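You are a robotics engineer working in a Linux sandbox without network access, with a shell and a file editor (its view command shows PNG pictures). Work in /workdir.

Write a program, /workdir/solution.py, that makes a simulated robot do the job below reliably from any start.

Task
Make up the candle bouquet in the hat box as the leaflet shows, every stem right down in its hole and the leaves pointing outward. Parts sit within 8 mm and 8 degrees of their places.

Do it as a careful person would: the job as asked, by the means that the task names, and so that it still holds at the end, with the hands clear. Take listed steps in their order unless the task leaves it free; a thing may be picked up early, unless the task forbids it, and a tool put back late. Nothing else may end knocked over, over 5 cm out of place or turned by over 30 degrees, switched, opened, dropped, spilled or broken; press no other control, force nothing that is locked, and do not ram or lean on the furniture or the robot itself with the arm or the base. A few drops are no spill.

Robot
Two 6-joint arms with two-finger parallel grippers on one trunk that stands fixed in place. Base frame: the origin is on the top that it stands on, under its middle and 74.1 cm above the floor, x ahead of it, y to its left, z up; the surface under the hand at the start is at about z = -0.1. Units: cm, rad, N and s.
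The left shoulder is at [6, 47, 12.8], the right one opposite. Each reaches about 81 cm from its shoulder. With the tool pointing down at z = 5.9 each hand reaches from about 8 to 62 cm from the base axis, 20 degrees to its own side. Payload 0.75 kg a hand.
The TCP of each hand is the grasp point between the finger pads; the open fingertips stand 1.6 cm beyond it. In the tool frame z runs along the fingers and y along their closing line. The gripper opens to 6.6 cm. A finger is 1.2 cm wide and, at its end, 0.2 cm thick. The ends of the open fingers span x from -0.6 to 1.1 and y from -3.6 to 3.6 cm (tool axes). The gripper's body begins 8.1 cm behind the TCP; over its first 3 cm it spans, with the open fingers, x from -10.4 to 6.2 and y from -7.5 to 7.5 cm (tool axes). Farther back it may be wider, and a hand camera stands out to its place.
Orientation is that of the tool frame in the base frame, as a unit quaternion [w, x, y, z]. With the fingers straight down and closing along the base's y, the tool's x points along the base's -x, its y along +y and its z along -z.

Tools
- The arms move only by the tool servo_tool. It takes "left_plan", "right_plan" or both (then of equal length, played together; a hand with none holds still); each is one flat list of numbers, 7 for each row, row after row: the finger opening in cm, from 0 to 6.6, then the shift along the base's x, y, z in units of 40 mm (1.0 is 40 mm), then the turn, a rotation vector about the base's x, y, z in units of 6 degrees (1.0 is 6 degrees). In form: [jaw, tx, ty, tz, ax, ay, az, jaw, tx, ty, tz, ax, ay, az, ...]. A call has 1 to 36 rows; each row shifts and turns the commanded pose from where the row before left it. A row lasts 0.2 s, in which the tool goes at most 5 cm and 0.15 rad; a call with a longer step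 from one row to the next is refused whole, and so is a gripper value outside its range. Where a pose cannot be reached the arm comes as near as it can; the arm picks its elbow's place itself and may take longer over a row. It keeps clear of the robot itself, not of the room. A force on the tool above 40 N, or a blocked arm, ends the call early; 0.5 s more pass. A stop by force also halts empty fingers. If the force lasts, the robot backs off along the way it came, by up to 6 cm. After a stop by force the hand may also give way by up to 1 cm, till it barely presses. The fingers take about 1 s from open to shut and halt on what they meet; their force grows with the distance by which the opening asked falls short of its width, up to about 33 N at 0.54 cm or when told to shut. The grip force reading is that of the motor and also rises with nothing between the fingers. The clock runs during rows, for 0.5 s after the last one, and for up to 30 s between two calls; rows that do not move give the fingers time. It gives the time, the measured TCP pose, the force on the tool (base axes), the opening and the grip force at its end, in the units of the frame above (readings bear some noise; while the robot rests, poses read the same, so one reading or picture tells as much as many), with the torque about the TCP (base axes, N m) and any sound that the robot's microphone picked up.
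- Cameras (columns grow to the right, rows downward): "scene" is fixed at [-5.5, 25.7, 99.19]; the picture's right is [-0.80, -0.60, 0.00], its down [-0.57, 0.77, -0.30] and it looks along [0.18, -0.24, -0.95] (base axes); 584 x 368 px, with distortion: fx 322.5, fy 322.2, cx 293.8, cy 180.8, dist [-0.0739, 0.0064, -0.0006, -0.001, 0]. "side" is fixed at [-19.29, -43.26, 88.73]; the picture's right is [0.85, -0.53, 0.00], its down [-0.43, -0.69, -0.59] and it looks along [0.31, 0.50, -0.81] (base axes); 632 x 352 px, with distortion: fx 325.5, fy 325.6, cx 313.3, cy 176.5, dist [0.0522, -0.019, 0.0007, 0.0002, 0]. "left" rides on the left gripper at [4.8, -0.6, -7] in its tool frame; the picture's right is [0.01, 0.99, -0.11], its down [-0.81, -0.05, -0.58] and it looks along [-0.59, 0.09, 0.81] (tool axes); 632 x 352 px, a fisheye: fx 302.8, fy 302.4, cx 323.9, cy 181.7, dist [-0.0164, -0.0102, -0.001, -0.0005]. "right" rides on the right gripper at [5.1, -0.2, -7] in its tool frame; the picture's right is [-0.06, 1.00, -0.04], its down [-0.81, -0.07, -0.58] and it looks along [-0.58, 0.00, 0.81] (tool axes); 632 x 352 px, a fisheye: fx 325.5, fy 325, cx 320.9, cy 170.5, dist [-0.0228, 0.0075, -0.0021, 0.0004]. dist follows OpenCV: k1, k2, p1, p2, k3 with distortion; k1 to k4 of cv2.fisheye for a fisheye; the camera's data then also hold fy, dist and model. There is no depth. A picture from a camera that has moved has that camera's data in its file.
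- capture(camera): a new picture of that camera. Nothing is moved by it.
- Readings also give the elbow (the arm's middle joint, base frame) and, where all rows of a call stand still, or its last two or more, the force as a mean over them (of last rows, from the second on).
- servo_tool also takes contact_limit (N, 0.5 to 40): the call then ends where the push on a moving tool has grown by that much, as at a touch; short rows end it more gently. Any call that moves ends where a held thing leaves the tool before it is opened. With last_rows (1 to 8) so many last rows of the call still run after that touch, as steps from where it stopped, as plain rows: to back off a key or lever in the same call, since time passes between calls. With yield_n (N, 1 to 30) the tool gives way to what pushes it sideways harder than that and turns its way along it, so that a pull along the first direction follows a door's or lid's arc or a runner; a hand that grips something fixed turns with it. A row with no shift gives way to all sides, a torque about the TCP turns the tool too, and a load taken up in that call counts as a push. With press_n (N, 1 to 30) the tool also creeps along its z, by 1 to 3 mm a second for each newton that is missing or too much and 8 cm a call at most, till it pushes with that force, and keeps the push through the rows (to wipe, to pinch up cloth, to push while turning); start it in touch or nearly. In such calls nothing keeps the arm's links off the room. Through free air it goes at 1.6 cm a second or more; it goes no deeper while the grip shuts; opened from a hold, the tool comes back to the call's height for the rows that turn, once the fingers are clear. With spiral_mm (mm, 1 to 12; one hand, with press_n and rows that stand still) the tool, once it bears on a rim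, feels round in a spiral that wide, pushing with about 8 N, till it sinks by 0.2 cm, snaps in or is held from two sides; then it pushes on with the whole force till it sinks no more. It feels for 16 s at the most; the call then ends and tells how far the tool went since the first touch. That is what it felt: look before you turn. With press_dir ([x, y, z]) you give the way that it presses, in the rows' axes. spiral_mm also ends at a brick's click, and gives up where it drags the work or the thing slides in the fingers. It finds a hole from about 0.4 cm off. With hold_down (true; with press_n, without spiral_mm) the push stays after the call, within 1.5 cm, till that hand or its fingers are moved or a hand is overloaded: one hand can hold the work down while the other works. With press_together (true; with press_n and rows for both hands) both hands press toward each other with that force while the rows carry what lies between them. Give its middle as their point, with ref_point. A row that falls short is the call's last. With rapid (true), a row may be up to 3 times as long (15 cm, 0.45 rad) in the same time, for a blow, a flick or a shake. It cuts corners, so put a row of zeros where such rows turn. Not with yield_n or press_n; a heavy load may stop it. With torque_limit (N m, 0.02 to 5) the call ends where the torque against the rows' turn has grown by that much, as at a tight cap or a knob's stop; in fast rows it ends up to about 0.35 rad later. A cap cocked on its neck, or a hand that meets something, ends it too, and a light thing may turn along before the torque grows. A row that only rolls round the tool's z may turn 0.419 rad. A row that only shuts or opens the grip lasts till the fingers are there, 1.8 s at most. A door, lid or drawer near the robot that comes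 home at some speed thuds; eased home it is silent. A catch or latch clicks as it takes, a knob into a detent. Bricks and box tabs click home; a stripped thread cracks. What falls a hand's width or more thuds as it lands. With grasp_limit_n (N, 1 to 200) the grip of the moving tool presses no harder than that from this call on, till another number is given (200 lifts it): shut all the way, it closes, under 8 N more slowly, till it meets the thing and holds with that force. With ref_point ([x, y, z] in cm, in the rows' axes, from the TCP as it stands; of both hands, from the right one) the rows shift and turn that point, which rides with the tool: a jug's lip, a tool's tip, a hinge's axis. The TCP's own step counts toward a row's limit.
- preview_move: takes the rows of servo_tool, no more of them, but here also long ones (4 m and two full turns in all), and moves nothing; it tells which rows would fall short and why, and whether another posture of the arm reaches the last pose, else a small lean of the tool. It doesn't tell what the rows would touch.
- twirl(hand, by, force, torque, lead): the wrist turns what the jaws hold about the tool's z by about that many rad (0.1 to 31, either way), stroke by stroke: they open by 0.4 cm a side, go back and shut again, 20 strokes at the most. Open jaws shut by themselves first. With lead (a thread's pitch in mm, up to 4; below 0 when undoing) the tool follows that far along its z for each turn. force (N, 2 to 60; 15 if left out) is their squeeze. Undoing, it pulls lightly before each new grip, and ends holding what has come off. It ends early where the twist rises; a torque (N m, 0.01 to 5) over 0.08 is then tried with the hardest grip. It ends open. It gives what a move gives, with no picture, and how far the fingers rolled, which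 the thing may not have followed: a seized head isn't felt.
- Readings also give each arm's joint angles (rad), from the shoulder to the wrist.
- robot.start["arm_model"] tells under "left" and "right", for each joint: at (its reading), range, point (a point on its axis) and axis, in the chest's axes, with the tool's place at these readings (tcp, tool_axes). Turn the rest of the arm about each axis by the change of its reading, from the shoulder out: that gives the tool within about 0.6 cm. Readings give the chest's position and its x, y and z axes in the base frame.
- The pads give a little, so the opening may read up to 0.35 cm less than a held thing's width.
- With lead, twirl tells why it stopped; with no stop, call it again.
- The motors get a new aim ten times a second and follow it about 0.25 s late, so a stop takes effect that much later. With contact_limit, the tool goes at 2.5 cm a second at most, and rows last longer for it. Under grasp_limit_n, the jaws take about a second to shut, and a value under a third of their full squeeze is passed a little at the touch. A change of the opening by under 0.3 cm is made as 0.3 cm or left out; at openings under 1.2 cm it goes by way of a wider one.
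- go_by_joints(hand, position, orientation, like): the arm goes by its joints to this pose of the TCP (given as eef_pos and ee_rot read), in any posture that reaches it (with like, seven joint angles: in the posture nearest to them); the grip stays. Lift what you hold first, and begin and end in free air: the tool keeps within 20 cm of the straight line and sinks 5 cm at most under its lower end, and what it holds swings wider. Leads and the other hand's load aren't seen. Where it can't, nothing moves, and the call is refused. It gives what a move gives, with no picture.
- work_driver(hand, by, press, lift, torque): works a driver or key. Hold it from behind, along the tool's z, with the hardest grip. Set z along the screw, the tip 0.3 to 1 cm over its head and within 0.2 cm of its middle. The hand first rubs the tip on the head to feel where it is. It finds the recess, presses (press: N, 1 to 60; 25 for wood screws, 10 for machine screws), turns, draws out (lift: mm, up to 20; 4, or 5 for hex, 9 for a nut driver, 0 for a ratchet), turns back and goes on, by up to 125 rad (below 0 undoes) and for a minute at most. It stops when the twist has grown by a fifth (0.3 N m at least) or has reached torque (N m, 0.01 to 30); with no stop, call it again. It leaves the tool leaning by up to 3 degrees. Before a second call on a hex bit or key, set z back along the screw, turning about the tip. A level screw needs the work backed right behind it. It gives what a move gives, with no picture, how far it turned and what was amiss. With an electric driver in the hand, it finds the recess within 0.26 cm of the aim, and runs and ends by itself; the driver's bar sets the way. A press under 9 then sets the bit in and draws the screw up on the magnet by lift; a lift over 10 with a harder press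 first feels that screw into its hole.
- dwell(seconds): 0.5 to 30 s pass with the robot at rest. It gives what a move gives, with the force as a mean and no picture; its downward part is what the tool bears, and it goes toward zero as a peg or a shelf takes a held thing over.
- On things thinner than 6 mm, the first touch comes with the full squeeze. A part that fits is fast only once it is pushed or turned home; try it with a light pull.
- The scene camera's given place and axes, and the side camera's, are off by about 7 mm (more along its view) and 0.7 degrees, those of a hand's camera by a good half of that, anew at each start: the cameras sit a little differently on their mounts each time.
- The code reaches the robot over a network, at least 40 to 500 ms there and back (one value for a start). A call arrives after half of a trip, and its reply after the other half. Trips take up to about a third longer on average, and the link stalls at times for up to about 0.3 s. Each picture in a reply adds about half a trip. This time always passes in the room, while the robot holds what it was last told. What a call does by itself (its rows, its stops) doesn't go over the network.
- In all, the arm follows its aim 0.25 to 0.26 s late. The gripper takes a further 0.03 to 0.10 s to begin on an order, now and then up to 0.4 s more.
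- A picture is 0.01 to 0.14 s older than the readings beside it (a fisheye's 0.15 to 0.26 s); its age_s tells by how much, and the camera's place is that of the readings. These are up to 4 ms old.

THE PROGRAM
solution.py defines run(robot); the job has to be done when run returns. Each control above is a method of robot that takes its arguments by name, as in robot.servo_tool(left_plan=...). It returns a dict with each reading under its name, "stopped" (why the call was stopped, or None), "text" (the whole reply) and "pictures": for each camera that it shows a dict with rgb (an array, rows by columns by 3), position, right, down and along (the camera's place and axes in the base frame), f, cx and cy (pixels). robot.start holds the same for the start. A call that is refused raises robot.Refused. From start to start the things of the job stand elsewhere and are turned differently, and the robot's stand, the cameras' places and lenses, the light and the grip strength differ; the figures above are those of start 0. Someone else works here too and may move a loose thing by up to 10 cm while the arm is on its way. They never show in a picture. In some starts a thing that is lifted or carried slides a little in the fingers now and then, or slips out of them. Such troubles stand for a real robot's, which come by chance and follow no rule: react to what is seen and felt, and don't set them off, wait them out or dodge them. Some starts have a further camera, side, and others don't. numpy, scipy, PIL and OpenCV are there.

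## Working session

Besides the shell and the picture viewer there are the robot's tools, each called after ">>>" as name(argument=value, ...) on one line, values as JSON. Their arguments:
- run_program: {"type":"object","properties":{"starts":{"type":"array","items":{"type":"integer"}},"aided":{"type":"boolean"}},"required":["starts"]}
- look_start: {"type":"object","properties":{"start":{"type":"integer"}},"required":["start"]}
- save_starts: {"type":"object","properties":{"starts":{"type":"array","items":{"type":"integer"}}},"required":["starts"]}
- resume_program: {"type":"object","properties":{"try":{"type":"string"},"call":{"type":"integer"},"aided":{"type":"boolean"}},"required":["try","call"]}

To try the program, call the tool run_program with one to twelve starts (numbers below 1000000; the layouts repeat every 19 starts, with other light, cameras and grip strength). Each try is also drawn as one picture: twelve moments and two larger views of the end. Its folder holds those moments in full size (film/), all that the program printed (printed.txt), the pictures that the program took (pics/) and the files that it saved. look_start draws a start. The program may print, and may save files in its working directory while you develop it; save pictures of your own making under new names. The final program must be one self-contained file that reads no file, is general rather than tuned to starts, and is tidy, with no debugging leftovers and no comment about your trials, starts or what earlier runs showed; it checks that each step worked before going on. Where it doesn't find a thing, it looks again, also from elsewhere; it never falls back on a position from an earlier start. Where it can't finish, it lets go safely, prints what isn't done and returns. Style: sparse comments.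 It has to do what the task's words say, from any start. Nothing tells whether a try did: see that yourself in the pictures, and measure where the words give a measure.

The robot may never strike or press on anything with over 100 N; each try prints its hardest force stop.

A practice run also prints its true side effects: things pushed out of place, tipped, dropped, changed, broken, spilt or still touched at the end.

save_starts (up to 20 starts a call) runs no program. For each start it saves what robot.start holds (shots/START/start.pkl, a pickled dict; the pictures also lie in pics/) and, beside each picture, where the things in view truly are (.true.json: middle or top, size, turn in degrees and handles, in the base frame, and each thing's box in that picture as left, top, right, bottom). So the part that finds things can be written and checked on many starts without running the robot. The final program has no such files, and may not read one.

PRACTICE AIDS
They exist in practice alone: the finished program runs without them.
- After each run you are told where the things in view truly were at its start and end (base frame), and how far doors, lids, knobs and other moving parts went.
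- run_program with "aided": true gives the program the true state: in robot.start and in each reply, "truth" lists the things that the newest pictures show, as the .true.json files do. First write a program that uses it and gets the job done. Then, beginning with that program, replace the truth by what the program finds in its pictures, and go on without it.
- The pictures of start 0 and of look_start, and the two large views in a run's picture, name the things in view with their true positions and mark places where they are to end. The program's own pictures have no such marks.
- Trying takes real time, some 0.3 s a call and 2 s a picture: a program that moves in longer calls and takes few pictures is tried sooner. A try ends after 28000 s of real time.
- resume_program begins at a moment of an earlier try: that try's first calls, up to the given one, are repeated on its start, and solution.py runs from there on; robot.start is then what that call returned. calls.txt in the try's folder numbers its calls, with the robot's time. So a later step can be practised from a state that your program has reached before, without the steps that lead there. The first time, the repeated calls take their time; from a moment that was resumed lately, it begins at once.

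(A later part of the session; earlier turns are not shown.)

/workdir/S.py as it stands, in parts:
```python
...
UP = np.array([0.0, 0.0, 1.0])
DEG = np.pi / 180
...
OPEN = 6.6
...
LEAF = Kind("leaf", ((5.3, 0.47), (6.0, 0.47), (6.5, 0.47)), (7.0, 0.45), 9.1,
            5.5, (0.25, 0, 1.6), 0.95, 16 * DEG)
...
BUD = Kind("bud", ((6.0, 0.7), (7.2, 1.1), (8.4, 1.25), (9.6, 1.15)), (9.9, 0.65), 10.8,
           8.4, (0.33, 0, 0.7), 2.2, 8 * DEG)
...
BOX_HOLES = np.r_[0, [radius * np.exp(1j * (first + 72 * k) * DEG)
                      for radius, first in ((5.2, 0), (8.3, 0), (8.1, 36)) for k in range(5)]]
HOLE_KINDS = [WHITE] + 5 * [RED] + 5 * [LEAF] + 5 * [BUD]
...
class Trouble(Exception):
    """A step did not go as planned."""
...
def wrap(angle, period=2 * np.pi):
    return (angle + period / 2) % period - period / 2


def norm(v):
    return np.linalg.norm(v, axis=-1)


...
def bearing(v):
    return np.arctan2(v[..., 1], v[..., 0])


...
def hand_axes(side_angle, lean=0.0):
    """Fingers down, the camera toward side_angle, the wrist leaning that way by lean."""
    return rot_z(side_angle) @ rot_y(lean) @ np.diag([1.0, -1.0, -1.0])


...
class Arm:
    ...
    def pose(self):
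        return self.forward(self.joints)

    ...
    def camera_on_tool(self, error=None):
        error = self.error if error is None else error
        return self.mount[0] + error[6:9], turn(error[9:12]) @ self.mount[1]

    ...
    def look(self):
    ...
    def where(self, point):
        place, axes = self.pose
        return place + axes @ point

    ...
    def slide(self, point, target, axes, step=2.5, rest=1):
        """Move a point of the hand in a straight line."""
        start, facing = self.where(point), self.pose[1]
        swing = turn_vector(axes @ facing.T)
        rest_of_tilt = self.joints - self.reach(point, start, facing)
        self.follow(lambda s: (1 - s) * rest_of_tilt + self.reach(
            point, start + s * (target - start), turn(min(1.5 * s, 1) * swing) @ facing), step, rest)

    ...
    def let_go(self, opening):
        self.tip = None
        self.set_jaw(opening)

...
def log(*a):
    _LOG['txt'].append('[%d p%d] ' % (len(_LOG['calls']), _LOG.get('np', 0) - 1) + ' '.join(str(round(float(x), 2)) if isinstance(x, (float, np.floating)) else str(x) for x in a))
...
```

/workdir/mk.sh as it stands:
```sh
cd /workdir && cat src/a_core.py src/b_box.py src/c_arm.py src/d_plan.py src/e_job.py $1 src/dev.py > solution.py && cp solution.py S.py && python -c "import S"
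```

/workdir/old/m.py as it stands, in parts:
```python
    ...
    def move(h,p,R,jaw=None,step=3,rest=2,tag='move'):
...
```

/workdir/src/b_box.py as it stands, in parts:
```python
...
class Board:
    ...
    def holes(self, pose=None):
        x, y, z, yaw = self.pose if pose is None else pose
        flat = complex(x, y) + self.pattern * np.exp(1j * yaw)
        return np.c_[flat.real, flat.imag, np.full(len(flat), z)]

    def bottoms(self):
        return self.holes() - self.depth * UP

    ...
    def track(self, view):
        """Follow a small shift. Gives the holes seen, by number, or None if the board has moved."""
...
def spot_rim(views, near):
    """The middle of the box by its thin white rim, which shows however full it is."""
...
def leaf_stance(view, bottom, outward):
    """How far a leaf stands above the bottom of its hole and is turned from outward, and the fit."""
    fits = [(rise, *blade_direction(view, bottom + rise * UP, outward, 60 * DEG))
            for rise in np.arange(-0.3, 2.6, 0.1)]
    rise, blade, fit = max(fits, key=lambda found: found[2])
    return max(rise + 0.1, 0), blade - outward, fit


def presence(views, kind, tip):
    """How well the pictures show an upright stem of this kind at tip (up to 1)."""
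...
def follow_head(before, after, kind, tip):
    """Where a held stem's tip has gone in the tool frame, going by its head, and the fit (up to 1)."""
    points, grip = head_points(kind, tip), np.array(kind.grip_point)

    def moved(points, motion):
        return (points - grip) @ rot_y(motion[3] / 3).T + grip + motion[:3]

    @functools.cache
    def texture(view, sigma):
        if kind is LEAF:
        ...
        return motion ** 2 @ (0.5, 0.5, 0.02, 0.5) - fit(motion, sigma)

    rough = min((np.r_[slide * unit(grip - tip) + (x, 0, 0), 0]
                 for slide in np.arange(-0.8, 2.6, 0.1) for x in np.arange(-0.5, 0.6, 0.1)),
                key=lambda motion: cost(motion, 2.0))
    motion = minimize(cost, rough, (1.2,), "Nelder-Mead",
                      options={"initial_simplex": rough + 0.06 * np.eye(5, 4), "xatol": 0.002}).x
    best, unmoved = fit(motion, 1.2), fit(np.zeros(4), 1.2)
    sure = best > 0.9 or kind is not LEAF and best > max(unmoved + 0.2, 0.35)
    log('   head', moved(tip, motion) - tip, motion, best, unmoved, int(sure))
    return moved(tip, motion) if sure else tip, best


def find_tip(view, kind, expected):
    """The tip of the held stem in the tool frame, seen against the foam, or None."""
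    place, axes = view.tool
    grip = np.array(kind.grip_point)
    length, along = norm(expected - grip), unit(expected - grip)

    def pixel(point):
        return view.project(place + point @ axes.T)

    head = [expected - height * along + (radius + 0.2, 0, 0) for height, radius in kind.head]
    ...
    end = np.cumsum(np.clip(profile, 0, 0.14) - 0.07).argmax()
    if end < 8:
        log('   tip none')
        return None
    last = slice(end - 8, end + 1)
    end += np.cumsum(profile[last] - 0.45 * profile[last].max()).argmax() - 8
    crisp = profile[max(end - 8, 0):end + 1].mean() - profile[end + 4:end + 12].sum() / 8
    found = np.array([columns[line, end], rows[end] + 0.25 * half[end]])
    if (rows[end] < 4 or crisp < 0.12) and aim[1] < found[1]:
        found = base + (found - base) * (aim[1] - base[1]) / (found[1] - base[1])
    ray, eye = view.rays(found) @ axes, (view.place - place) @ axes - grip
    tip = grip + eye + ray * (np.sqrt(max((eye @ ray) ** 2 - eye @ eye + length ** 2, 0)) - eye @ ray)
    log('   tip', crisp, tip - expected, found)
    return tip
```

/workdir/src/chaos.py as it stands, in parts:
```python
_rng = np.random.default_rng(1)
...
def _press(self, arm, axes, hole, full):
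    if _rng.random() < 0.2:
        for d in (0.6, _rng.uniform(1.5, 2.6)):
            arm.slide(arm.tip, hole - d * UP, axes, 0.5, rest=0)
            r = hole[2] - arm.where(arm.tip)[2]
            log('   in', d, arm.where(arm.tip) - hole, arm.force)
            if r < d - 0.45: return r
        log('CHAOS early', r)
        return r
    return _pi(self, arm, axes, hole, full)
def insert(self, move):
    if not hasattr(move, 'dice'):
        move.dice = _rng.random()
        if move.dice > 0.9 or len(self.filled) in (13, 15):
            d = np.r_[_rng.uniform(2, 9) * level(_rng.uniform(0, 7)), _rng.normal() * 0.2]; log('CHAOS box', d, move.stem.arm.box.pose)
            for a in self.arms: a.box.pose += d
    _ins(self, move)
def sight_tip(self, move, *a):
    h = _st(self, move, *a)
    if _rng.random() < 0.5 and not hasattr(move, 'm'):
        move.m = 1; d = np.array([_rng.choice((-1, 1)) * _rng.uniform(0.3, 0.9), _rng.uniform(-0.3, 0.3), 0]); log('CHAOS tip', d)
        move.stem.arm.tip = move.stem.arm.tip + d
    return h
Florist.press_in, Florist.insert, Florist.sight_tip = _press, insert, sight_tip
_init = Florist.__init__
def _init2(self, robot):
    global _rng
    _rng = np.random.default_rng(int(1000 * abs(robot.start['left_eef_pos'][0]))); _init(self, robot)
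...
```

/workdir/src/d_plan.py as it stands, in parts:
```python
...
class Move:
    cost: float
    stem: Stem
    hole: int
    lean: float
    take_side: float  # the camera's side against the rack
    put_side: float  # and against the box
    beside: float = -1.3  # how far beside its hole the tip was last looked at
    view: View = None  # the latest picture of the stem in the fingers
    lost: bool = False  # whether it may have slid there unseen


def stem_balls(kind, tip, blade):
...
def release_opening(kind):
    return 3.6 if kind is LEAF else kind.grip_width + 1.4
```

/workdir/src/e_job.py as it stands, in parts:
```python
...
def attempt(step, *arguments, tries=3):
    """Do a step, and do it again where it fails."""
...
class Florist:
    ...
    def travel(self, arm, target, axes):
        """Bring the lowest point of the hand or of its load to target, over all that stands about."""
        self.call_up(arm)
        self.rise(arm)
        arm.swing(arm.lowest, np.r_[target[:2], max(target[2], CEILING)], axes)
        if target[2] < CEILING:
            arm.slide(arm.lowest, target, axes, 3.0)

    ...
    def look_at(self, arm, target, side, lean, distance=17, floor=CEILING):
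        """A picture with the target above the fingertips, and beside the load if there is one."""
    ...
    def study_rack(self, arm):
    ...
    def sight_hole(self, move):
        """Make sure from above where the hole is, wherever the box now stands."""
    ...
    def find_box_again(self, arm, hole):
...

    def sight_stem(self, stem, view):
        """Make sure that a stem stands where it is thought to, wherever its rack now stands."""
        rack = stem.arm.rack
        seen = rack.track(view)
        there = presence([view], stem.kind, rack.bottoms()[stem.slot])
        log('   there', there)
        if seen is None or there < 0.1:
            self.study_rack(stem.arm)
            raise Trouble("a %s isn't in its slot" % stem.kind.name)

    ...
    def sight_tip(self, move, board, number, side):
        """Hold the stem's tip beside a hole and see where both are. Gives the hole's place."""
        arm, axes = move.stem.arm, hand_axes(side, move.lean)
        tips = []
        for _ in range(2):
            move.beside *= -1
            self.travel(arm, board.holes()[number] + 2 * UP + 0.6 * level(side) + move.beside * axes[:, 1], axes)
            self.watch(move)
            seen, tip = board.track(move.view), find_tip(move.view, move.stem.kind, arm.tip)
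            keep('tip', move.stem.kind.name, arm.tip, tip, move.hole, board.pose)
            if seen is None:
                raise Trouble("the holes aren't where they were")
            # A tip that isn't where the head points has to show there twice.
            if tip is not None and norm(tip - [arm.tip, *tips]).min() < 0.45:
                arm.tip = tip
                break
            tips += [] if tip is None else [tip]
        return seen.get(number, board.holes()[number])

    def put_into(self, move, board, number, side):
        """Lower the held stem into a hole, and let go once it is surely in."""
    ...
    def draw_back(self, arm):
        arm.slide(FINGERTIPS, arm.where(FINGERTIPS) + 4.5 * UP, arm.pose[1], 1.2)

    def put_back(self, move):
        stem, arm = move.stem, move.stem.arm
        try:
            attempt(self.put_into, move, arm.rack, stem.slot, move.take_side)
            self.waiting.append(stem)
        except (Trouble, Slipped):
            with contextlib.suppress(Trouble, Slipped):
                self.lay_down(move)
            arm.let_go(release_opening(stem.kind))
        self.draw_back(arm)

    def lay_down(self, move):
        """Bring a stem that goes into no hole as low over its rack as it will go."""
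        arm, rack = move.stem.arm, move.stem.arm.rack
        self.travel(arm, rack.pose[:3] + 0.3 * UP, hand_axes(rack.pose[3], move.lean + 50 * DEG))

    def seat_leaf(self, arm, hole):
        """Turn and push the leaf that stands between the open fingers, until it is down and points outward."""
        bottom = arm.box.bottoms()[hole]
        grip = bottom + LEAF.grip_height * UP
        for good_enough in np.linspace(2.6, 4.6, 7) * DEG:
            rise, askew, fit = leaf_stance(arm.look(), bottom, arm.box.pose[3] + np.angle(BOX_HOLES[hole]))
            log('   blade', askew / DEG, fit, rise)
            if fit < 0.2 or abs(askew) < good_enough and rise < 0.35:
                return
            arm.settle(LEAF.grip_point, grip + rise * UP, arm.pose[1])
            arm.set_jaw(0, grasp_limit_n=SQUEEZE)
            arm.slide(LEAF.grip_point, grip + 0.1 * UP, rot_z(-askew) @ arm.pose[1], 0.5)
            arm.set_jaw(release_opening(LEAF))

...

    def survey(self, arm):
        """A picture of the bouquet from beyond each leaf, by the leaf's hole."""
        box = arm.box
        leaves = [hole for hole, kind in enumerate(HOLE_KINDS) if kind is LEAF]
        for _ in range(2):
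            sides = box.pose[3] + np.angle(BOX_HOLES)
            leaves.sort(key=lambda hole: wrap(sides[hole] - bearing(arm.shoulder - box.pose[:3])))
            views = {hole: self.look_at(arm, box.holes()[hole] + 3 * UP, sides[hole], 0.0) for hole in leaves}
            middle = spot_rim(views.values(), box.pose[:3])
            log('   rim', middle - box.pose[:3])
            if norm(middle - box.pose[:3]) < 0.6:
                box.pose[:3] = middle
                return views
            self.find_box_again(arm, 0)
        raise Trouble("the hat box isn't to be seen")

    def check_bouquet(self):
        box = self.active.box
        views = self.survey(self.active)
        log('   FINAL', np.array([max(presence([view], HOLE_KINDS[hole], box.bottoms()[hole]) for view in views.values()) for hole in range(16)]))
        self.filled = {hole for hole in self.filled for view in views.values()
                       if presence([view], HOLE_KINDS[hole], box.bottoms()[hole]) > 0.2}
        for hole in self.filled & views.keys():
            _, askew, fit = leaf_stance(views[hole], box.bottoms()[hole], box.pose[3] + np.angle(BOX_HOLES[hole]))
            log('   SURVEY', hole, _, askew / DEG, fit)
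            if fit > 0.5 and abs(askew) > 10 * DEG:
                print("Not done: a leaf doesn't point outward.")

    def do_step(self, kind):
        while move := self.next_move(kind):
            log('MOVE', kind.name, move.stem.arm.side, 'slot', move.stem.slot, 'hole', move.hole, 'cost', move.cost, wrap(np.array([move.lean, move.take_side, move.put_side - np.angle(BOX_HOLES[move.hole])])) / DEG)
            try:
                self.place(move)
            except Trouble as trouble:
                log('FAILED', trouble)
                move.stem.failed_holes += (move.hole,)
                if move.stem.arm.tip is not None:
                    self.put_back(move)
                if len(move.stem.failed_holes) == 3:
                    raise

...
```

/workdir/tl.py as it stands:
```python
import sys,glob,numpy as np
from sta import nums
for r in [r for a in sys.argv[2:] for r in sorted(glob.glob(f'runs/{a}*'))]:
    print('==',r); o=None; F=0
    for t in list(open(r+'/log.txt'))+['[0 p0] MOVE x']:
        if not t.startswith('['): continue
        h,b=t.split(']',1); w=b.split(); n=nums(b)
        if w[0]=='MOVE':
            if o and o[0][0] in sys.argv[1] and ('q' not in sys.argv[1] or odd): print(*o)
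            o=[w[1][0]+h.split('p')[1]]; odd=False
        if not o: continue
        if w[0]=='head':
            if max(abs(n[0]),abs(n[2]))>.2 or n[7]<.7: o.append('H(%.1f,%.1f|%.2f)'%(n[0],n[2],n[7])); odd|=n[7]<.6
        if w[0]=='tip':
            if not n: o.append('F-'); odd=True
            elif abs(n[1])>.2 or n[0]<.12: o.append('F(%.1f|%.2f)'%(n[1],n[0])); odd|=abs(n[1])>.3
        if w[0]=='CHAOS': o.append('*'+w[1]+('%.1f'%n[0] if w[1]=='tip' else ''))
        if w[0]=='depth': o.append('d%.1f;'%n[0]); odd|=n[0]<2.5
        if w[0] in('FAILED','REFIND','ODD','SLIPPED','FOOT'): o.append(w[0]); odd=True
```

```bash
cd /workdir && python - <<'E'
def sub(p,*pairs):
    s=open(p).read()
    for a,b in zip(pairs[::2],pairs[1::2]):
        assert s.count(a)==1,(a,s.count(a))
        s=s.replace(a,b)
    open(p,'w').write(s)
open('ed.py','w').write('''def sub(p,*pairs):
    p='/workdir/src/'+p; s=open(p).read()
    for a,b in zip(pairs[::2],pairs[1::2]):
        assert s.count(a)==1,(a,s.count(a))
        s=s.replace(a,b)
    open(p,'w').write(s)
def between(p,a,b,new):
    p='/workdir/src/'+p; s=open(p).read()
    assert s.count(a)==1,(a,s.count(a))
    i=s.index(a); j=s.index(b,i)
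    open(p,'w').write(s[:i]+new+s[j:])
''')
from ed import *
sub('b_box.py','''    """Where a held stem's tip has gone in the tool frame, going by its head, and the fit (up to 1)."""''',
'''    """Where a held stem's tip has gone in the tool frame, and whether its head showed that clearly."""''',
'''    sure = best > 0.9 or kind is not LEAF and best > max(unmoved + 0.2, 0.35)
    log('   head', moved(tip, motion) - tip, motion, best, unmoved, int(sure))
    return moved(tip, motion) if sure else tip, best
''','''    likely = best > 0.9 or kind is not LEAF and best > max(unmoved + 0.2, 0.35)
    log('   head', moved(tip, motion) - tip, motion, best, unmoved, int(likely))
    return moved(tip, motion) if likely else tip, best > (0.9 if kind is LEAF else 0.5)
''','crisp < 0.12','crisp < 0.2',
'''"""The tip of the held stem in the tool frame, seen against the foam, or None."""''','''"""The tip of the held stem in the tool frame, or None."""''')
sub('d_plan.py','''    lost: bool = False  # whether it may have slid there unseen
''','''    lost: bool = False  # whether it may have slid there unseen
    missed: bool = False
''')
between('e_job.py','    def insert(self, move):','    def sight_tip(','''    def insert(self, move):
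        arm = move.stem.arm
        if move.missed and move.stem.kind is not LEAF:
            # A long stem's tip shows better against wood than against foam.
            self.sight_slot(move)
            self.sight_tip(move, arm.rack, move.stem.slot, arm.rack.pose[3] + move.take_side)
        self.sight_hole(move)
        self.put_into(move, arm.box, move.hole, move.put_side)

    def watch(self, move):
        """Follow any slide of the held stem in the fingers. Tells whether it was clearly seen."""
        arm = move.stem.arm
        before, move.view = move.view, arm.look()
        arm.tip, clear = follow_head(before, move.view, move.stem.kind, arm.tip)
        return clear

''')
sub('e_job.py','''        self.watch(move)
        tip = arm.where(arm.tip)
        log('   depth', hole[2] - tip[2], move.lost)
        if hole[2] - tip[2] < (2.5 if move.lost else 1.5):
            arm.slide(arm.tip, np.r_[tip[:2], hole[2] + 1.6], axes, 0.8, rest=0)
            raise Trouble("a %s doesn't go into its hole" % kind.name)
        arm.let_go(release_opening(kind))
''','''        move.lost |= not self.watch(move)
        depth = hole[2] - arm.where(arm.tip)[2]
        log('   depth', depth, move.lost)
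        if depth > (2.5 if move.lost else 1.5):
            arm.let_go(release_opening(kind))
            return
        move.missed = True
        if depth < 1.2:
            # The tip stands on the top, which tells how far from the camera it is.
            ray = arm.tip - arm.camera_on_tool()[0]
            arm.tip = arm.tip + ray / (arm.pose[1][2] @ ray) * np.interp(depth, *FELT_ERROR)
        arm.slide(arm.tip, np.r_[arm.where(arm.tip)[:2], hole[2] + 1.6], axes, 0.8, rest=0)
        raise Trouble("a %s doesn't go into its hole" % kind.name)
'''.replace('*FELT_ERROR','(-0.9, -0.3, 0.2, 0.8), (-0.6, 0, 0, 0.6)'),
'''    def sight_stem(self, stem, view):''','''    def sight_slot(self, move):
        """Make sure from above where the held stem's slot is, wherever its rack now stands."""
        arm, rack = move.stem.arm, move.stem.arm.rack
        view = self.look_at(arm, rack.holes()[move.stem.slot], rack.pose[3] + move.take_side, 5 * DEG)
        if not rack.track(view):
            self.study_rack(arm)

    def sight_stem(self, stem, view):''')
between('e_job.py','    def put_back(self, move):','    def seat_leaf(','''    def put_back(self, move):
        """Stand the held stem in its slot again, or else let it go as low over the rack as can be."""
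        stem, arm = move.stem, move.stem.arm
        try:
            attempt(self.sight_slot, move)
            attempt(self.put_into, move, arm.rack, stem.slot, move.take_side)
            self.waiting.append(stem)
        except (Trouble, Slipped):
            with contextlib.suppress(Trouble, Slipped):
                self.travel(arm, arm.rack.holes()[stem.slot] + 0.5 * UP,
                            hand_axes(arm.rack.pose[3] + move.take_side, move.lean))
            arm.let_go(release_opening(stem.kind))
        self.draw_back(arm)

''')
between('e_job.py','    def survey(self, arm):','    def do_step(','''    def survey(self, arm):
        """Pictures of the bouquet from beyond each of its outer holes, by hole."""
        box, arm.jaw = arm.box, OPEN
        outer = [hole for hole, kind in enumerate(HOLE_KINDS) if kind in (LEAF, BUD)]
        for _ in range(2):
            sides = box.pose[3] + np.angle(BOX_HOLES)
            outer.sort(key=lambda hole: wrap(sides[hole] - bearing(arm.shoulder - box.pose[:3])))
            views = {hole: self.look_at(arm, box.holes()[hole] + 4 * UP, sides[hole], 0.0) for hole in outer}
            middle = spot_rim(views.values(), box.pose[:3])
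            log('   rim', middle - box.pose[:3])
            if norm(middle - box.pose[:3]) < 0.6:
                box.pose[:3] = middle
                return views
            self.find_box_again(arm, 0)
        raise Trouble("the hat box isn't to be seen")

    def check_bouquet(self):
        box = self.active.box
        views = self.survey(self.active)
        log('   FINAL', np.array([max(presence([view], HOLE_KINDS[hole], box.bottoms()[hole]) for view in views.values()) for hole in range(16)]))
        self.filled = {hole for hole in self.filled for view in views.values()
                       if presence([view], HOLE_KINDS[hole], box.bottoms()[hole]) > 0.2}
        for hole in self.filled:
            if HOLE_KINDS[hole] is LEAF:
                _, askew, fit = leaf_stance(views[hole], box.bottoms()[hole], box.pose[3] + np.angle(BOX_HOLES[hole]))
                log('   SURVEY', hole, _, askew / DEG, fit)
                if fit > 0.5 and abs(askew) > 14 * DEG:
                    print("Not done: a leaf doesn't point outward.")

''')
sub('chaos.py','''        for d in (0.6, _rng.uniform(1.5, 2.6)):''','''        for d in (0.6, 1.2, _rng.uniform(1.6, 2.6)):''','if r < d - 0.45: return r','if r < d - 0.45 or arm.force[2] > 8: return r')
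s=open('tl.py').read().replace("o.append('H(%.1f,%.1f|%.2f)'%(n[0],n[2],n[7])); odd|=n[7]<.6","o.append(('H' if len(n)<10 or n[9] else 'h')+'(%.1f,%.1f|%.2f)'%(n[0],n[2],n[7]))").replace("o.append('d%.1f;'%n[0])","o.append('d%.1f%s;'%(n[0],'L'*('True' in b)))").replace('n[0]<.12','n[0]<.2')
open('tl.py','w').write(s)
E
sh mk.sh src/chaos.py
```

```text
(no output)
```

>>> run_program(starts=[31,46,32,38], aided=true)

```text
start 31: the program ran to its end; ended at 1245 s after 818 calls; force stops 0; side effects: none; picture: runs/019_start31/film.png
truly, at the start (base frame, cm): hat box middle [17.1, 4.5, 2.6], turned -82.0 degrees; wax leaf middle [-4.4, 29.2, 4.3], turned -175.0 degrees; wax leaf middle [-3.7, 21.2, 4.3], turned -175.0 degrees; wax leaf middle [2.6, 29.8, 4.3], turned -175.0 degrees; wax leaf middle [-1.5, -22.4, 4.3], turned -177.0 degrees; wax leaf middle [-1.2, -30.4, 4.3], turned -178.0 degrees; stem rosebud middle [5.5, 22.1, 5.2], turned 83.0 degrees; stem rosebud middle [11.7, 30.7, 5.2], turned 148.0 degrees; stem rosebud middle [7.5, -22.0, 5.2], turned -146.0 degrees; stem rosebud middle [7.7, -30.1, 5.2], turned -135.0 degrees; stem rosebud middle [14.7, -21.9, 5.2], turned -28.0 degrees; stem rose middle [12.5, 22.7, 6.3], turned 113.0 degrees; stem rose middle [18.7, 31.4, 6.3], turned 148.0 degrees; stem rose middle [19.3, 23.4, 6.3], turned -159.0 degrees; stem rose middle [14.7, -29.9, 6.3], turned -109.0 degrees; stem rose middle [21.8, -29.9, 6.3], turned -54.0 degrees
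truly, at the end (base frame, cm): hat box middle [16.9, 4.5, 2.6], turned -82.0 degrees; wax leaf middle [21.5, -4.8, 6.5], turned -63.0 degrees; wax leaf middle [7.8, 9.5, 6.5], turned 149.0 degrees; wax leaf middle [18.8, 14.8, 6.5], turned 80.0 degrees; wax leaf middle [9.4, -2.6, 6.5], turned -139.0 degrees; wax leaf middle [27.2, 5.9, 6.5], turned 6.0 degrees; stem rosebud middle [22.7, 10.2, 7.4], turned 31.0 degrees; stem rosebud middle [13.5, 11.8, 7.4], turned 4.0 degrees; stem rosebud middle [15.4, -3.3, 7.4], turned -152.0 degrees; stem rosebud middle [24.1, 0.6, 7.4], turned 140.0 degrees; stem rosebud middle [8.9, 3.5, 7.4], turned -97.0 degrees; stem rose middle [17.8, 9.5, 8.5], turned 54.0 degrees; stem rose middle [12.5, 7.0, 8.5], turned -43.0 degrees; stem rose middle [22.3, 5.2, 8.5], turned 83.0 degrees; stem rose middle [19.1, 0.0, 8.5], turned 96.0 degrees; stem rose middle [13.1, 0.8, 8.5], turned 3.0 degrees
Every stem is in its hole.

start 46: the program ran to its end; ended at 1189 s after 746 calls; force stops 0; side effects: none; picture: runs/019_start46/film.png
truly, at the start (base frame, cm): hat box middle [20.0, -1.5, 3.1], turned -115.0 degrees; wax leaf middle [2.0, 27.9, 4.7], turned -178.0 degrees; wax leaf middle [2.3, 19.9, 4.7], turned -178.0 degrees; wax leaf middle [9.0, 28.2, 4.7], turned -178.0 degrees; wax leaf middle [-0.1, -21.8, 4.7], turned 169.0 degrees; wax leaf middle [-1.6, -29.6, 4.7], turned 169.0 degrees; stem rosebud middle [11.5, 20.3, 5.7], turned 105.0 degrees; stem rosebud middle [18.1, 28.5, 5.7], turned 106.0 degrees; stem rosebud middle [8.8, -23.6, 5.7], turned 151.0 degrees; stem rosebud middle [7.4, -31.3, 5.7], turned -83.0 degrees; stem rosebud middle [15.6, -24.9, 5.7], turned -60.0 degrees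; stem rose middle [18.5, 20.7, 6.8], turned 92.0 degrees; stem rose middle [25.1, 29.0, 6.8], turned 145.0 degrees; stem rose middle [25.3, 20.9, 6.8], turned -162.0 degrees; stem rose middle [14.0, -32.7, 6.8], turned -108.0 degrees; stem rose middle [20.9, -34.0, 6.8], turned -69.0 degrees
truly, at the end (base frame, cm): hat box middle [20.0, -1.7, 3.1], turned -115.0 degrees; wax leaf middle [18.7, -12.0, 6.9], turned -96.0 degrees; wax leaf middle [27.1, 5.9, 6.9], turned 47.0 degrees; wax leaf middle [9.8, -3.7, 6.9], turned -170.0 degrees; wax leaf middle [14.9, 7.3, 6.9], turned 120.0 degrees; wax leaf middle [29.4, -6.1, 6.9], turned -26.0 degrees; stem rosebud middle [21.1, 6.3, 7.9], turned 80.0 degrees; stem rosebud middle [27.8, -0.1, 7.9], turned -94.0 degrees; stem rosebud middle [12.5, 1.8, 7.9], turned -11.0 degrees; stem rosebud middle [14.5, -7.6, 7.9], turned 32.0 degrees; stem rosebud middle [23.9, -8.9, 7.9], turned -44.0 degrees; stem rose middle [23.4, 2.2, 9.0], turned 2.0 degrees; stem rose middle [17.4, 3.0, 9.0], turned 134.0 degrees; stem rose middle [14.9, -2.7, 9.0], turned -95.0 degrees; stem rose middle [19.3, -6.7, 9.0], turned 126.0 degrees; stem rose middle [24.6, -3.8, 9.0], turned -113.0 degrees
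Every stem is in its hole.

start 32: the program ran to its end; ended at 1475 s after 780 calls; force stops 0; side effects: none; picture: runs/019_start32/film.png
truly, at the start (base frame, cm): hat box middle [18.0, -0.4, 2.9], turned -83.0 degrees; wax leaf middle [1.9, 27.7, 4.6], turned -177.0 degrees; wax leaf middle [2.4, 19.7, 4.6], turned -177.0 degrees; wax leaf middle [8.9, 28.1, 4.6], turned -177.0 degrees; wax leaf middle [4.2, -20.5, 4.6], turned 177.0 degrees; wax leaf middle [3.8, -28.5, 4.6], turned 177.0 degrees; stem rosebud middle [11.6, 20.3, 5.5], turned 93.0 degrees; stem rosebud middle [17.9, 28.5, 5.5], turned 179.0 degrees; stem rosebud middle [13.3, -20.8, 5.5], turned 167.0 degrees; stem rosebud middle [12.8, -29.0, 5.5], turned -114.0 degrees; stem rosebud middle [20.2, -21.4, 5.5], turned -57.0 degrees; stem rose middle [18.6, 20.7, 6.6], turned 93.0 degrees; stem rose middle [25.0, 28.8, 6.6], turned 175.0 degrees; stem rose middle [25.3, 21.1, 6.6], turned -161.0 degrees; stem rose middle [19.8, -29.3, 6.6], turned -114.0 degrees; stem rose middle [26.8, -29.8, 6.6], turned -53.0 degrees
truly, at the end (base frame, cm): hat box middle [18.0, -0.4, 2.9], turned -82.0 degrees; wax leaf middle [22.6, -9.7, 6.8], turned -62.0 degrees; wax leaf middle [28.3, 1.0, 6.8], turned 6.0 degrees; wax leaf middle [10.4, -7.5, 6.8], turned -140.0 degrees; wax leaf middle [8.9, 4.6, 6.8], turned 148.0 degrees; wax leaf middle [19.7, 9.9, 6.8], turned 82.0 degrees; stem rosebud middle [14.5, 7.0, 7.7], turned 102.0 degrees; stem rosebud middle [23.9, 5.2, 7.7], turned 5.0 degrees; stem rosebud middle [16.5, -8.3, 7.7], turned -178.0 degrees; stem rosebud middle [9.9, -1.4, 7.7], turned -39.0 degrees; stem rosebud middle [25.3, -4.3, 7.7], turned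 40.0 degrees; stem rose middle [18.8, 4.6, 8.8], turned 35.0 degrees; stem rose middle [23.0, 0.3, 8.8], turned 53.0 degrees; stem rose middle [13.3, 2.0, 8.8], turned -133.0 degrees; stem rose middle [14.3, -4.1, 8.8], turned 158.0 degrees; stem rose middle [20.4, -5.2, 8.8], turned 11.0 degrees
Every stem is in its hole.

start 38: the program ran to its end; ended at 1391 s after 812 calls; force stops 0; side effects: none; picture: runs/019_start38/film.png
truly, at the start (base frame, cm): hat box middle [19.3, 0.1, 3.3], turned -95.0 degrees; wax leaf middle [2.5, 25.4, 5.0], turned -180.0 degrees; wax leaf middle [2.5, 17.4, 5.0], turned -180.0 degrees; wax leaf middle [9.5, 25.4, 5.0], turned -180.0 degrees; wax leaf middle [0.7, -21.7, 5.0], turned 175.0 degrees; wax leaf middle [0.0, -29.7, 5.0], turned 175.0 degrees; stem rosebud middle [11.6, 17.4, 5.9], turned 60.0 degrees; stem rosebud middle [18.6, 25.4, 6.0], turned 101.0 degrees; stem rosebud middle [9.7, -22.4, 6.0], turned -169.0 degrees; stem rosebud middle [8.9, -30.4, 5.9], turned -143.0 degrees; stem rosebud middle [16.7, -23.2, 6.0], turned -63.0 degrees; stem rose middle [23.9, -23.7, 7.0], turned 86.0 degrees; stem rose middle [25.6, 25.7, 7.1], turned 143.0 degrees; stem rose middle [25.5, 17.6, 7.1], turned -164.0 degrees; stem rose middle [15.8, -31.1, 7.0], turned -111.0 degrees; stem rose middle [22.9, -31.9, 7.0], turned -58.0 degrees
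truly, at the end (base frame, cm): hat box middle [19.2, 0.1, 3.3], turned -95.0 degrees; wax leaf middle [11.3, 6.8, 7.2], turned 142.0 degrees; wax leaf middle [10.3, -5.3, 7.2], turned -147.0 degrees; wax leaf middle [29.5, -0.8, 7.2], turned -4.0 degrees; wax leaf middle [21.4, -10.0, 7.2], turned -80.0 degrees; wax leaf middle [23.1, 9.7, 7.2], turned 70.0 degrees; stem rosebud middle [17.4, 7.9, 8.2], turned 58.0 degrees; stem rosebud middle [26.0, 4.3, 8.2], turned 14.0 degrees; stem rosebud middle [25.2, -5.2, 8.2], turned -145.0 degrees; stem rosebud middle [16.0, -7.3, 8.2], turned 50.0 degrees; stem rosebud middle [11.0, 0.8, 8.2], turned -140.0 degrees; stem rose middle [20.3, -4.9, 9.3], turned 134.0 degrees; stem rose middle [21.3, 4.8, 9.3], turned 76.0 degrees; stem rose middle [15.2, 3.7, 9.3], turned -146.0 degrees; stem rose middle [14.8, -2.5, 9.3], turned 15.0 degrees; stem rose middle [24.2, -0.3, 9.3], turned 166.0 degrees
Every stem is in its hole.
```

```bash
cd /workdir; ls runs/019_start31 runs/019_start31/film | head -30; python tl.py lwrbq 019; grep -h "FINAL\|SURVEY" runs/019*/log.txt
```

```text
runs/019_start31:
calls.txt
film
film.png
log.pkl
log.txt
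pics
printed.txt
solution.py

runs/019_start31/film:
00_0s.png
01_47s.png
02_86s.png
03_148s.png
04_230s.png
05_321s.png
06_492s.png
07_643s.png
08_796s.png
09_984s.png
10_1095s.png
11_1245s.png
== runs/019_start31
l29 h(0.0,0.6|0.79) *tip-0.7 d-0.1; F(0.7|0.74) F(0.7|0.79) d3.3;
l42 h(-0.1,0.6|0.41) *tip-0.6 d-0.1; F(1.1|0.54) F(1.0|0.60) d3.3;
l55 h(0.0,0.9|0.77) *tip-0.7 H(-0.1,-0.4|0.93) d-0.4; F(0.8|0.80) F(0.8|0.81) H(0.2,-0.2|0.92) d3.1;
l68 h(0.3,-0.2|0.73) *tip0.9 d0.2; F(-1.1|0.83) F(-1.1|0.34) d0.1; *early d2.1;
w93 *tip-0.6 d-0.1; H(0.3,-0.2|0.70) F(0.4|0.56) F(0.4|0.58) d3.4;
r120 *tip0.8 H(0.4,-0.3|0.82) d-0.2; F(-1.1|0.40) F(-1.0|0.44) *early d2.1;
r133 H(0.1,-0.5|0.75) F(-0.0|0.13) *tip0.4 H(-0.3,-0.4|0.92) d-0.1; h(0.2,-0.2|0.67) h(0.3,-0.1|0.67) F(-0.0|0.13) d3.4;
r145 h(-0.2,0.1|0.63) *tip-0.6 d-0.2; H(-0.2,-0.4|0.62) F(0.3|0.69) H(-0.0,-0.2|0.65) F(0.6|0.32) F(0.6|0.31) d3.2;
b172 *box REFIND *tip-0.6 H(0.5,-0.2|0.88) d-0.2; h(-0.3,-0.0|0.75) F(0.3|0.58) d3.4;
b190 *box REFIND H(0.2,-0.5|0.37) F(-0.2|0.50) *tip-0.3 H(-0.4,0.0|0.84) d3.3;
b203 *box REFIND h(0.1,-0.0|0.68) *early d2.2;
== runs/019_start32
l29 h(-0.1,0.8|0.81) *tip0.6 d0.1L; F(-0.4|0.80) h(-0.4,0.8|0.79) d3.6L;
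l40 h(0.1,0.3|0.87) *tip0.7 d0.2; F(-0.6|0.60) F(-0.6|0.48) d3.6L;
l53 *box REFIND h(0.1,0.5|0.69) *tip0.5 H(-0.1,0.3|0.94) d0.3; d3.4;
l79 h(0.1,0.4|0.80) *tip0.8 d0.2; F(-0.6|1.03) F(-0.6|0.87) d0.2; F(0.2|0.74) *early d2.5;
r103 *tip-0.6 d-0.2; H(-0.3,-0.1|0.59) F(0.8|0.57) H(-0.3,-0.3|0.78) F(1.0|0.35) d3.2;
r123 *tip0.3 d-0.2; h(-0.3,0.2|0.74) F(-0.5|0.39) F(-0.5|0.40) *early d2.1;
r136 F(0.2|0.37) *tip0.4 d-0.1; F(-0.2|0.43) d2.9;
r148 H(0.3,-0.1|0.57) d-0.2; h(-0.4,0.2|0.67) F(-0.3|0.47) *tip-0.8 H(1.0,-0.9|0.48) F(0.5|0.10) F(0.6|0.46) H(0.2,-0.3|0.89) d2.7;
b168 *box REFIND H(0.4,-0.1|0.67) F(-0.4|0.28) d3.4;
b181 *box REFIND h(-0.3,0.1|0.89) *early d2.0;
b201 *box REFIND H(-0.1,-0.1|0.57) F(0.3|0.51) *tip0.8 d0.0; h(0.1,0.0|0.53) F(-0.8|0.56) F(-0.8|0.58) h(0.1,0.0|0.66) d3.5;
== runs/019_start38
l46 h(0.0,1.0|0.80) *tip-0.6 H(0.2,-0.1|0.97) d-0.2; F(0.9|0.76) F(0.9|0.72) d3.1;
l58 h(0.0,-0.1|0.17) *tip0.6 d-0.0; F(-0.6|0.35) F(-0.6|0.31) d3.2L;
l70 h(0.1,0.3|0.80) *tip-0.6 H(0.1,-0.3|0.94) d-0.4; F(1.4|0.44) F(1.3|0.49) d-0.4L; F(0.2|0.35) d3.1L;
r100 *tip0.7 H(0.2,-0.1|0.93) d-0.1; F(-0.9|0.39) F(-0.9|0.45) d3.3;
r113 *tip0.6 H(0.5,-0.3|0.91) d-0.3; F(-0.8|0.55) F(-0.8|0.50) *early d2.8;
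r126 h(-0.0,-0.2|0.69) *tip-0.3 d-0.2; h(-0.2,0.2|0.62) F(0.3|0.46) H(0.3,-0.2|0.66) F(-0.2|0.27) d3.0;
r138 *box REFIND *tip0.4 H(0.3,-0.3|0.88) d3.2;
b151 h(-0.3,-0.0|0.70) *tip0.8 d0.1; F(-0.8|0.56) F(-0.8|0.56) d3.6;
b164 h(-0.1,0.0|0.45) *tip-0.6 d-0.2; h(0.1,0.0|0.47) F(0.7|0.51) F(0.7|0.46) h(0.0,0.1|0.49) d0.1; h(0.1,-0.0|0.54) h(-0.1,0.1|0.51) d3.3;
b182 *box REFIND h(0.1,-0.5|0.25) d3.4;
b202 *box REFIND h(0.2,-0.1|0.59) F(-0.0|0.07) d3.2;
== runs/019_start46
l29 h(0.1,0.8|0.73) *tip0.6 H(0.1,-0.2|0.99) d-0.0; F(-0.5|0.41) F(-0.5|0.54) d3.5;
l42 h(0.1,-0.0|0.55) *tip0.7 d0.2; d3.6;
w83 *box REFIND H(-0.1,-0.4|0.78) *tip0.5 H(0.2,-0.4|0.79) d-0.3; h(-0.3,0.1|0.85) F(-0.6|0.62) F(-0.5|0.50) H(0.2,-0.1|0.90) d3.2;
r109 H(0.2,0.4|0.54) *tip0.5 *early d1.8;
r116 *tip0.9 H(0.2,-0.2|0.90) d-0.1; F(-1.1|0.40) H(-0.5,-0.6|0.82) F(-1.1|0.45) H(0.5,-0.3|0.76) F(-0.8|0.40) F(-0.8|0.39) d3.3;
r130 H(-0.0,-0.4|0.75) F(-0.3|0.38) *tip-0.6 H(0.1,-1.2|0.67) d-0.4; F(0.7|0.46) F(0.7|0.50) *early d2.1;
r143 *box REFIND *tip0.4 *early H(0.2,-0.2|0.92) d2.0;
b163 h(0.2,-0.2|0.48) F(-0.0|0.08) *tip0.3 d-0.1; h(-0.1,0.2|0.53) F(-0.3|0.42) h(0.1,-0.2|0.51) F(0.0|0.07) *early d2.4;
b175 *box REFIND *early d2.1;
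b195 *box REFIND h(0.1,-0.1|0.43) *early d2.5;
[816 p226]    FINAL [0.3  1.   1.   1.   1.   1.   0.72 0.72 0.81 0.69 0.67 0.91 0.9  0.89 0.94 0.94]
[816 p226]    SURVEY 6 0.4 -9.0 0.73
[816 p226]    SURVEY 7 0 -5.5 0.74
[816 p226]    SURVEY 8 0.3 -4.0 0.76
[816 p226]    SURVEY 9 0 -9.5 0.69
[816 p226]    SURVEY 10 0.0 -8.0 0.65
[779 p230]    FINAL [0.3  0.99 1.   1.   1.   1.   0.75 0.79 0.7  0.7  0.74 1.   1.   1.   1.   1.  ]
[779 p230]    SURVEY 6 0 0.5 0.7
[779 p230]    SURVEY 7 0.6 4.5 0.8
[779 p230]    SURVEY 8 0.0 -3.0 0.7
[779 p230]    SURVEY 9 0.0 -3.0 0.69
[779 p230]    SURVEY 10 0 1.0 0.69
[811 p225]    FINAL [0.3  0.95 1.   0.97 0.99 0.99 0.77 0.78 0.76 0.78 0.77 1.   1.   1.   1.   1.  ]
[811 p225]    SURVEY 6 0.6 -2.0 0.74
[811 p225]    SURVEY 7 0.6 3.5 0.63
[811 p225]    SURVEY 8 0.1 4.5 0.73
[811 p225]    SURVEY 9 0 1.0 0.73
[811 p225]    SURVEY 10 0.4 -6.5 0.75
[745 p218]    FINAL [0.3  1.   0.99 1.   1.   1.   0.71 0.67 0.74 0.66 0.67 0.91 0.9  0.89 0.94 0.93]
[745 p218]    SURVEY 6 0.3 -0.0 0.71
[745 p218]    SURVEY 7 0.3 2.5 0.46
[745 p218]    SURVEY 8 0.7 8.0 0.72
[745 p218]    SURVEY 9 0 4.5 0.67
[745 p218]    SURVEY 10 0 1.0 0.62
```

View /workdir/runs/019_start31/film.png

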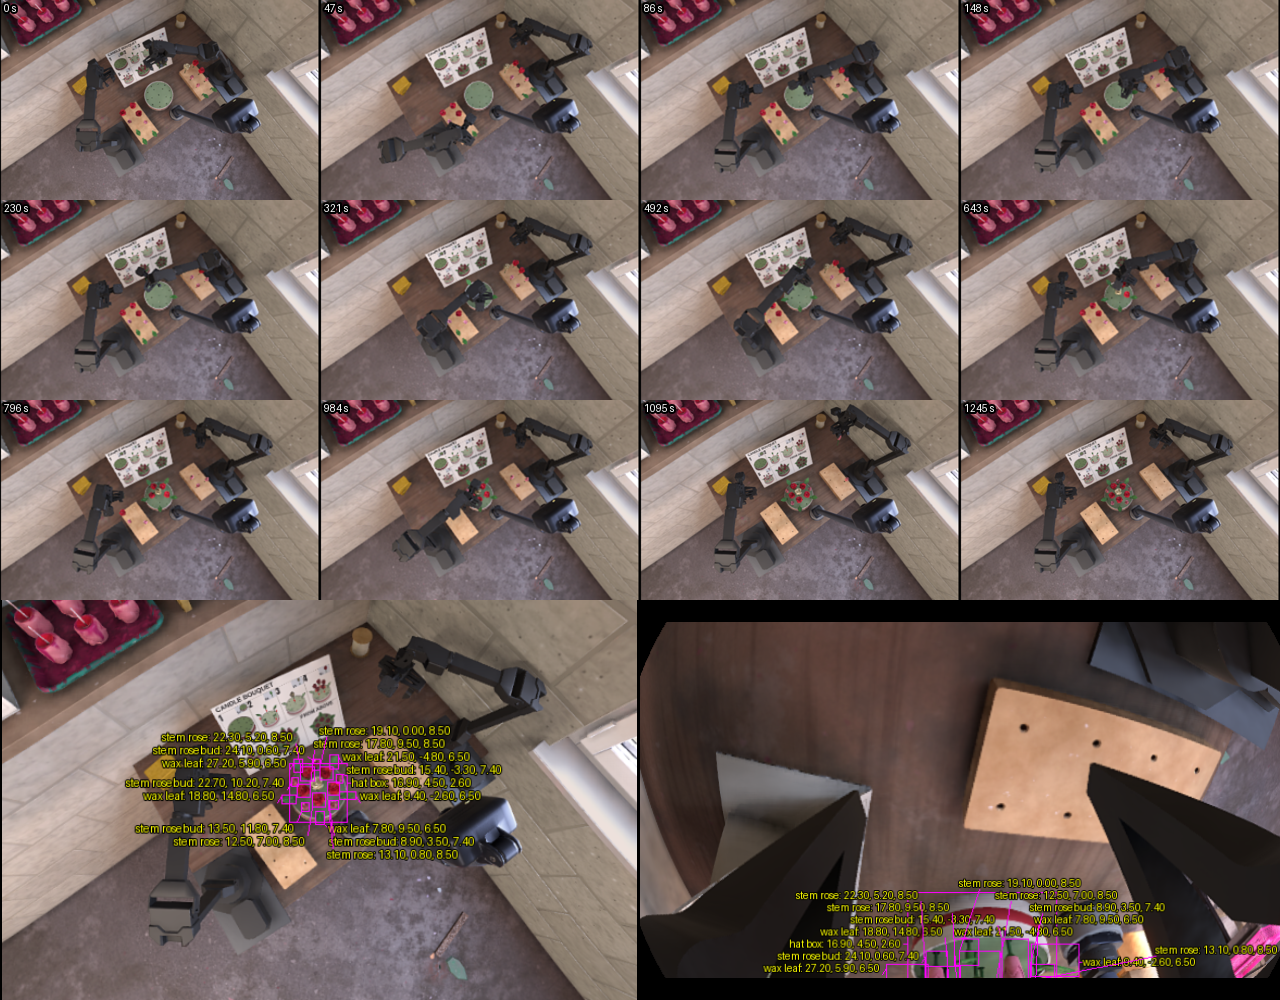

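```bash
cd /workdir && cp -r src old/src_019 && sh mk.sh && grep -c CHAOS solution.py
```

```text
0
```

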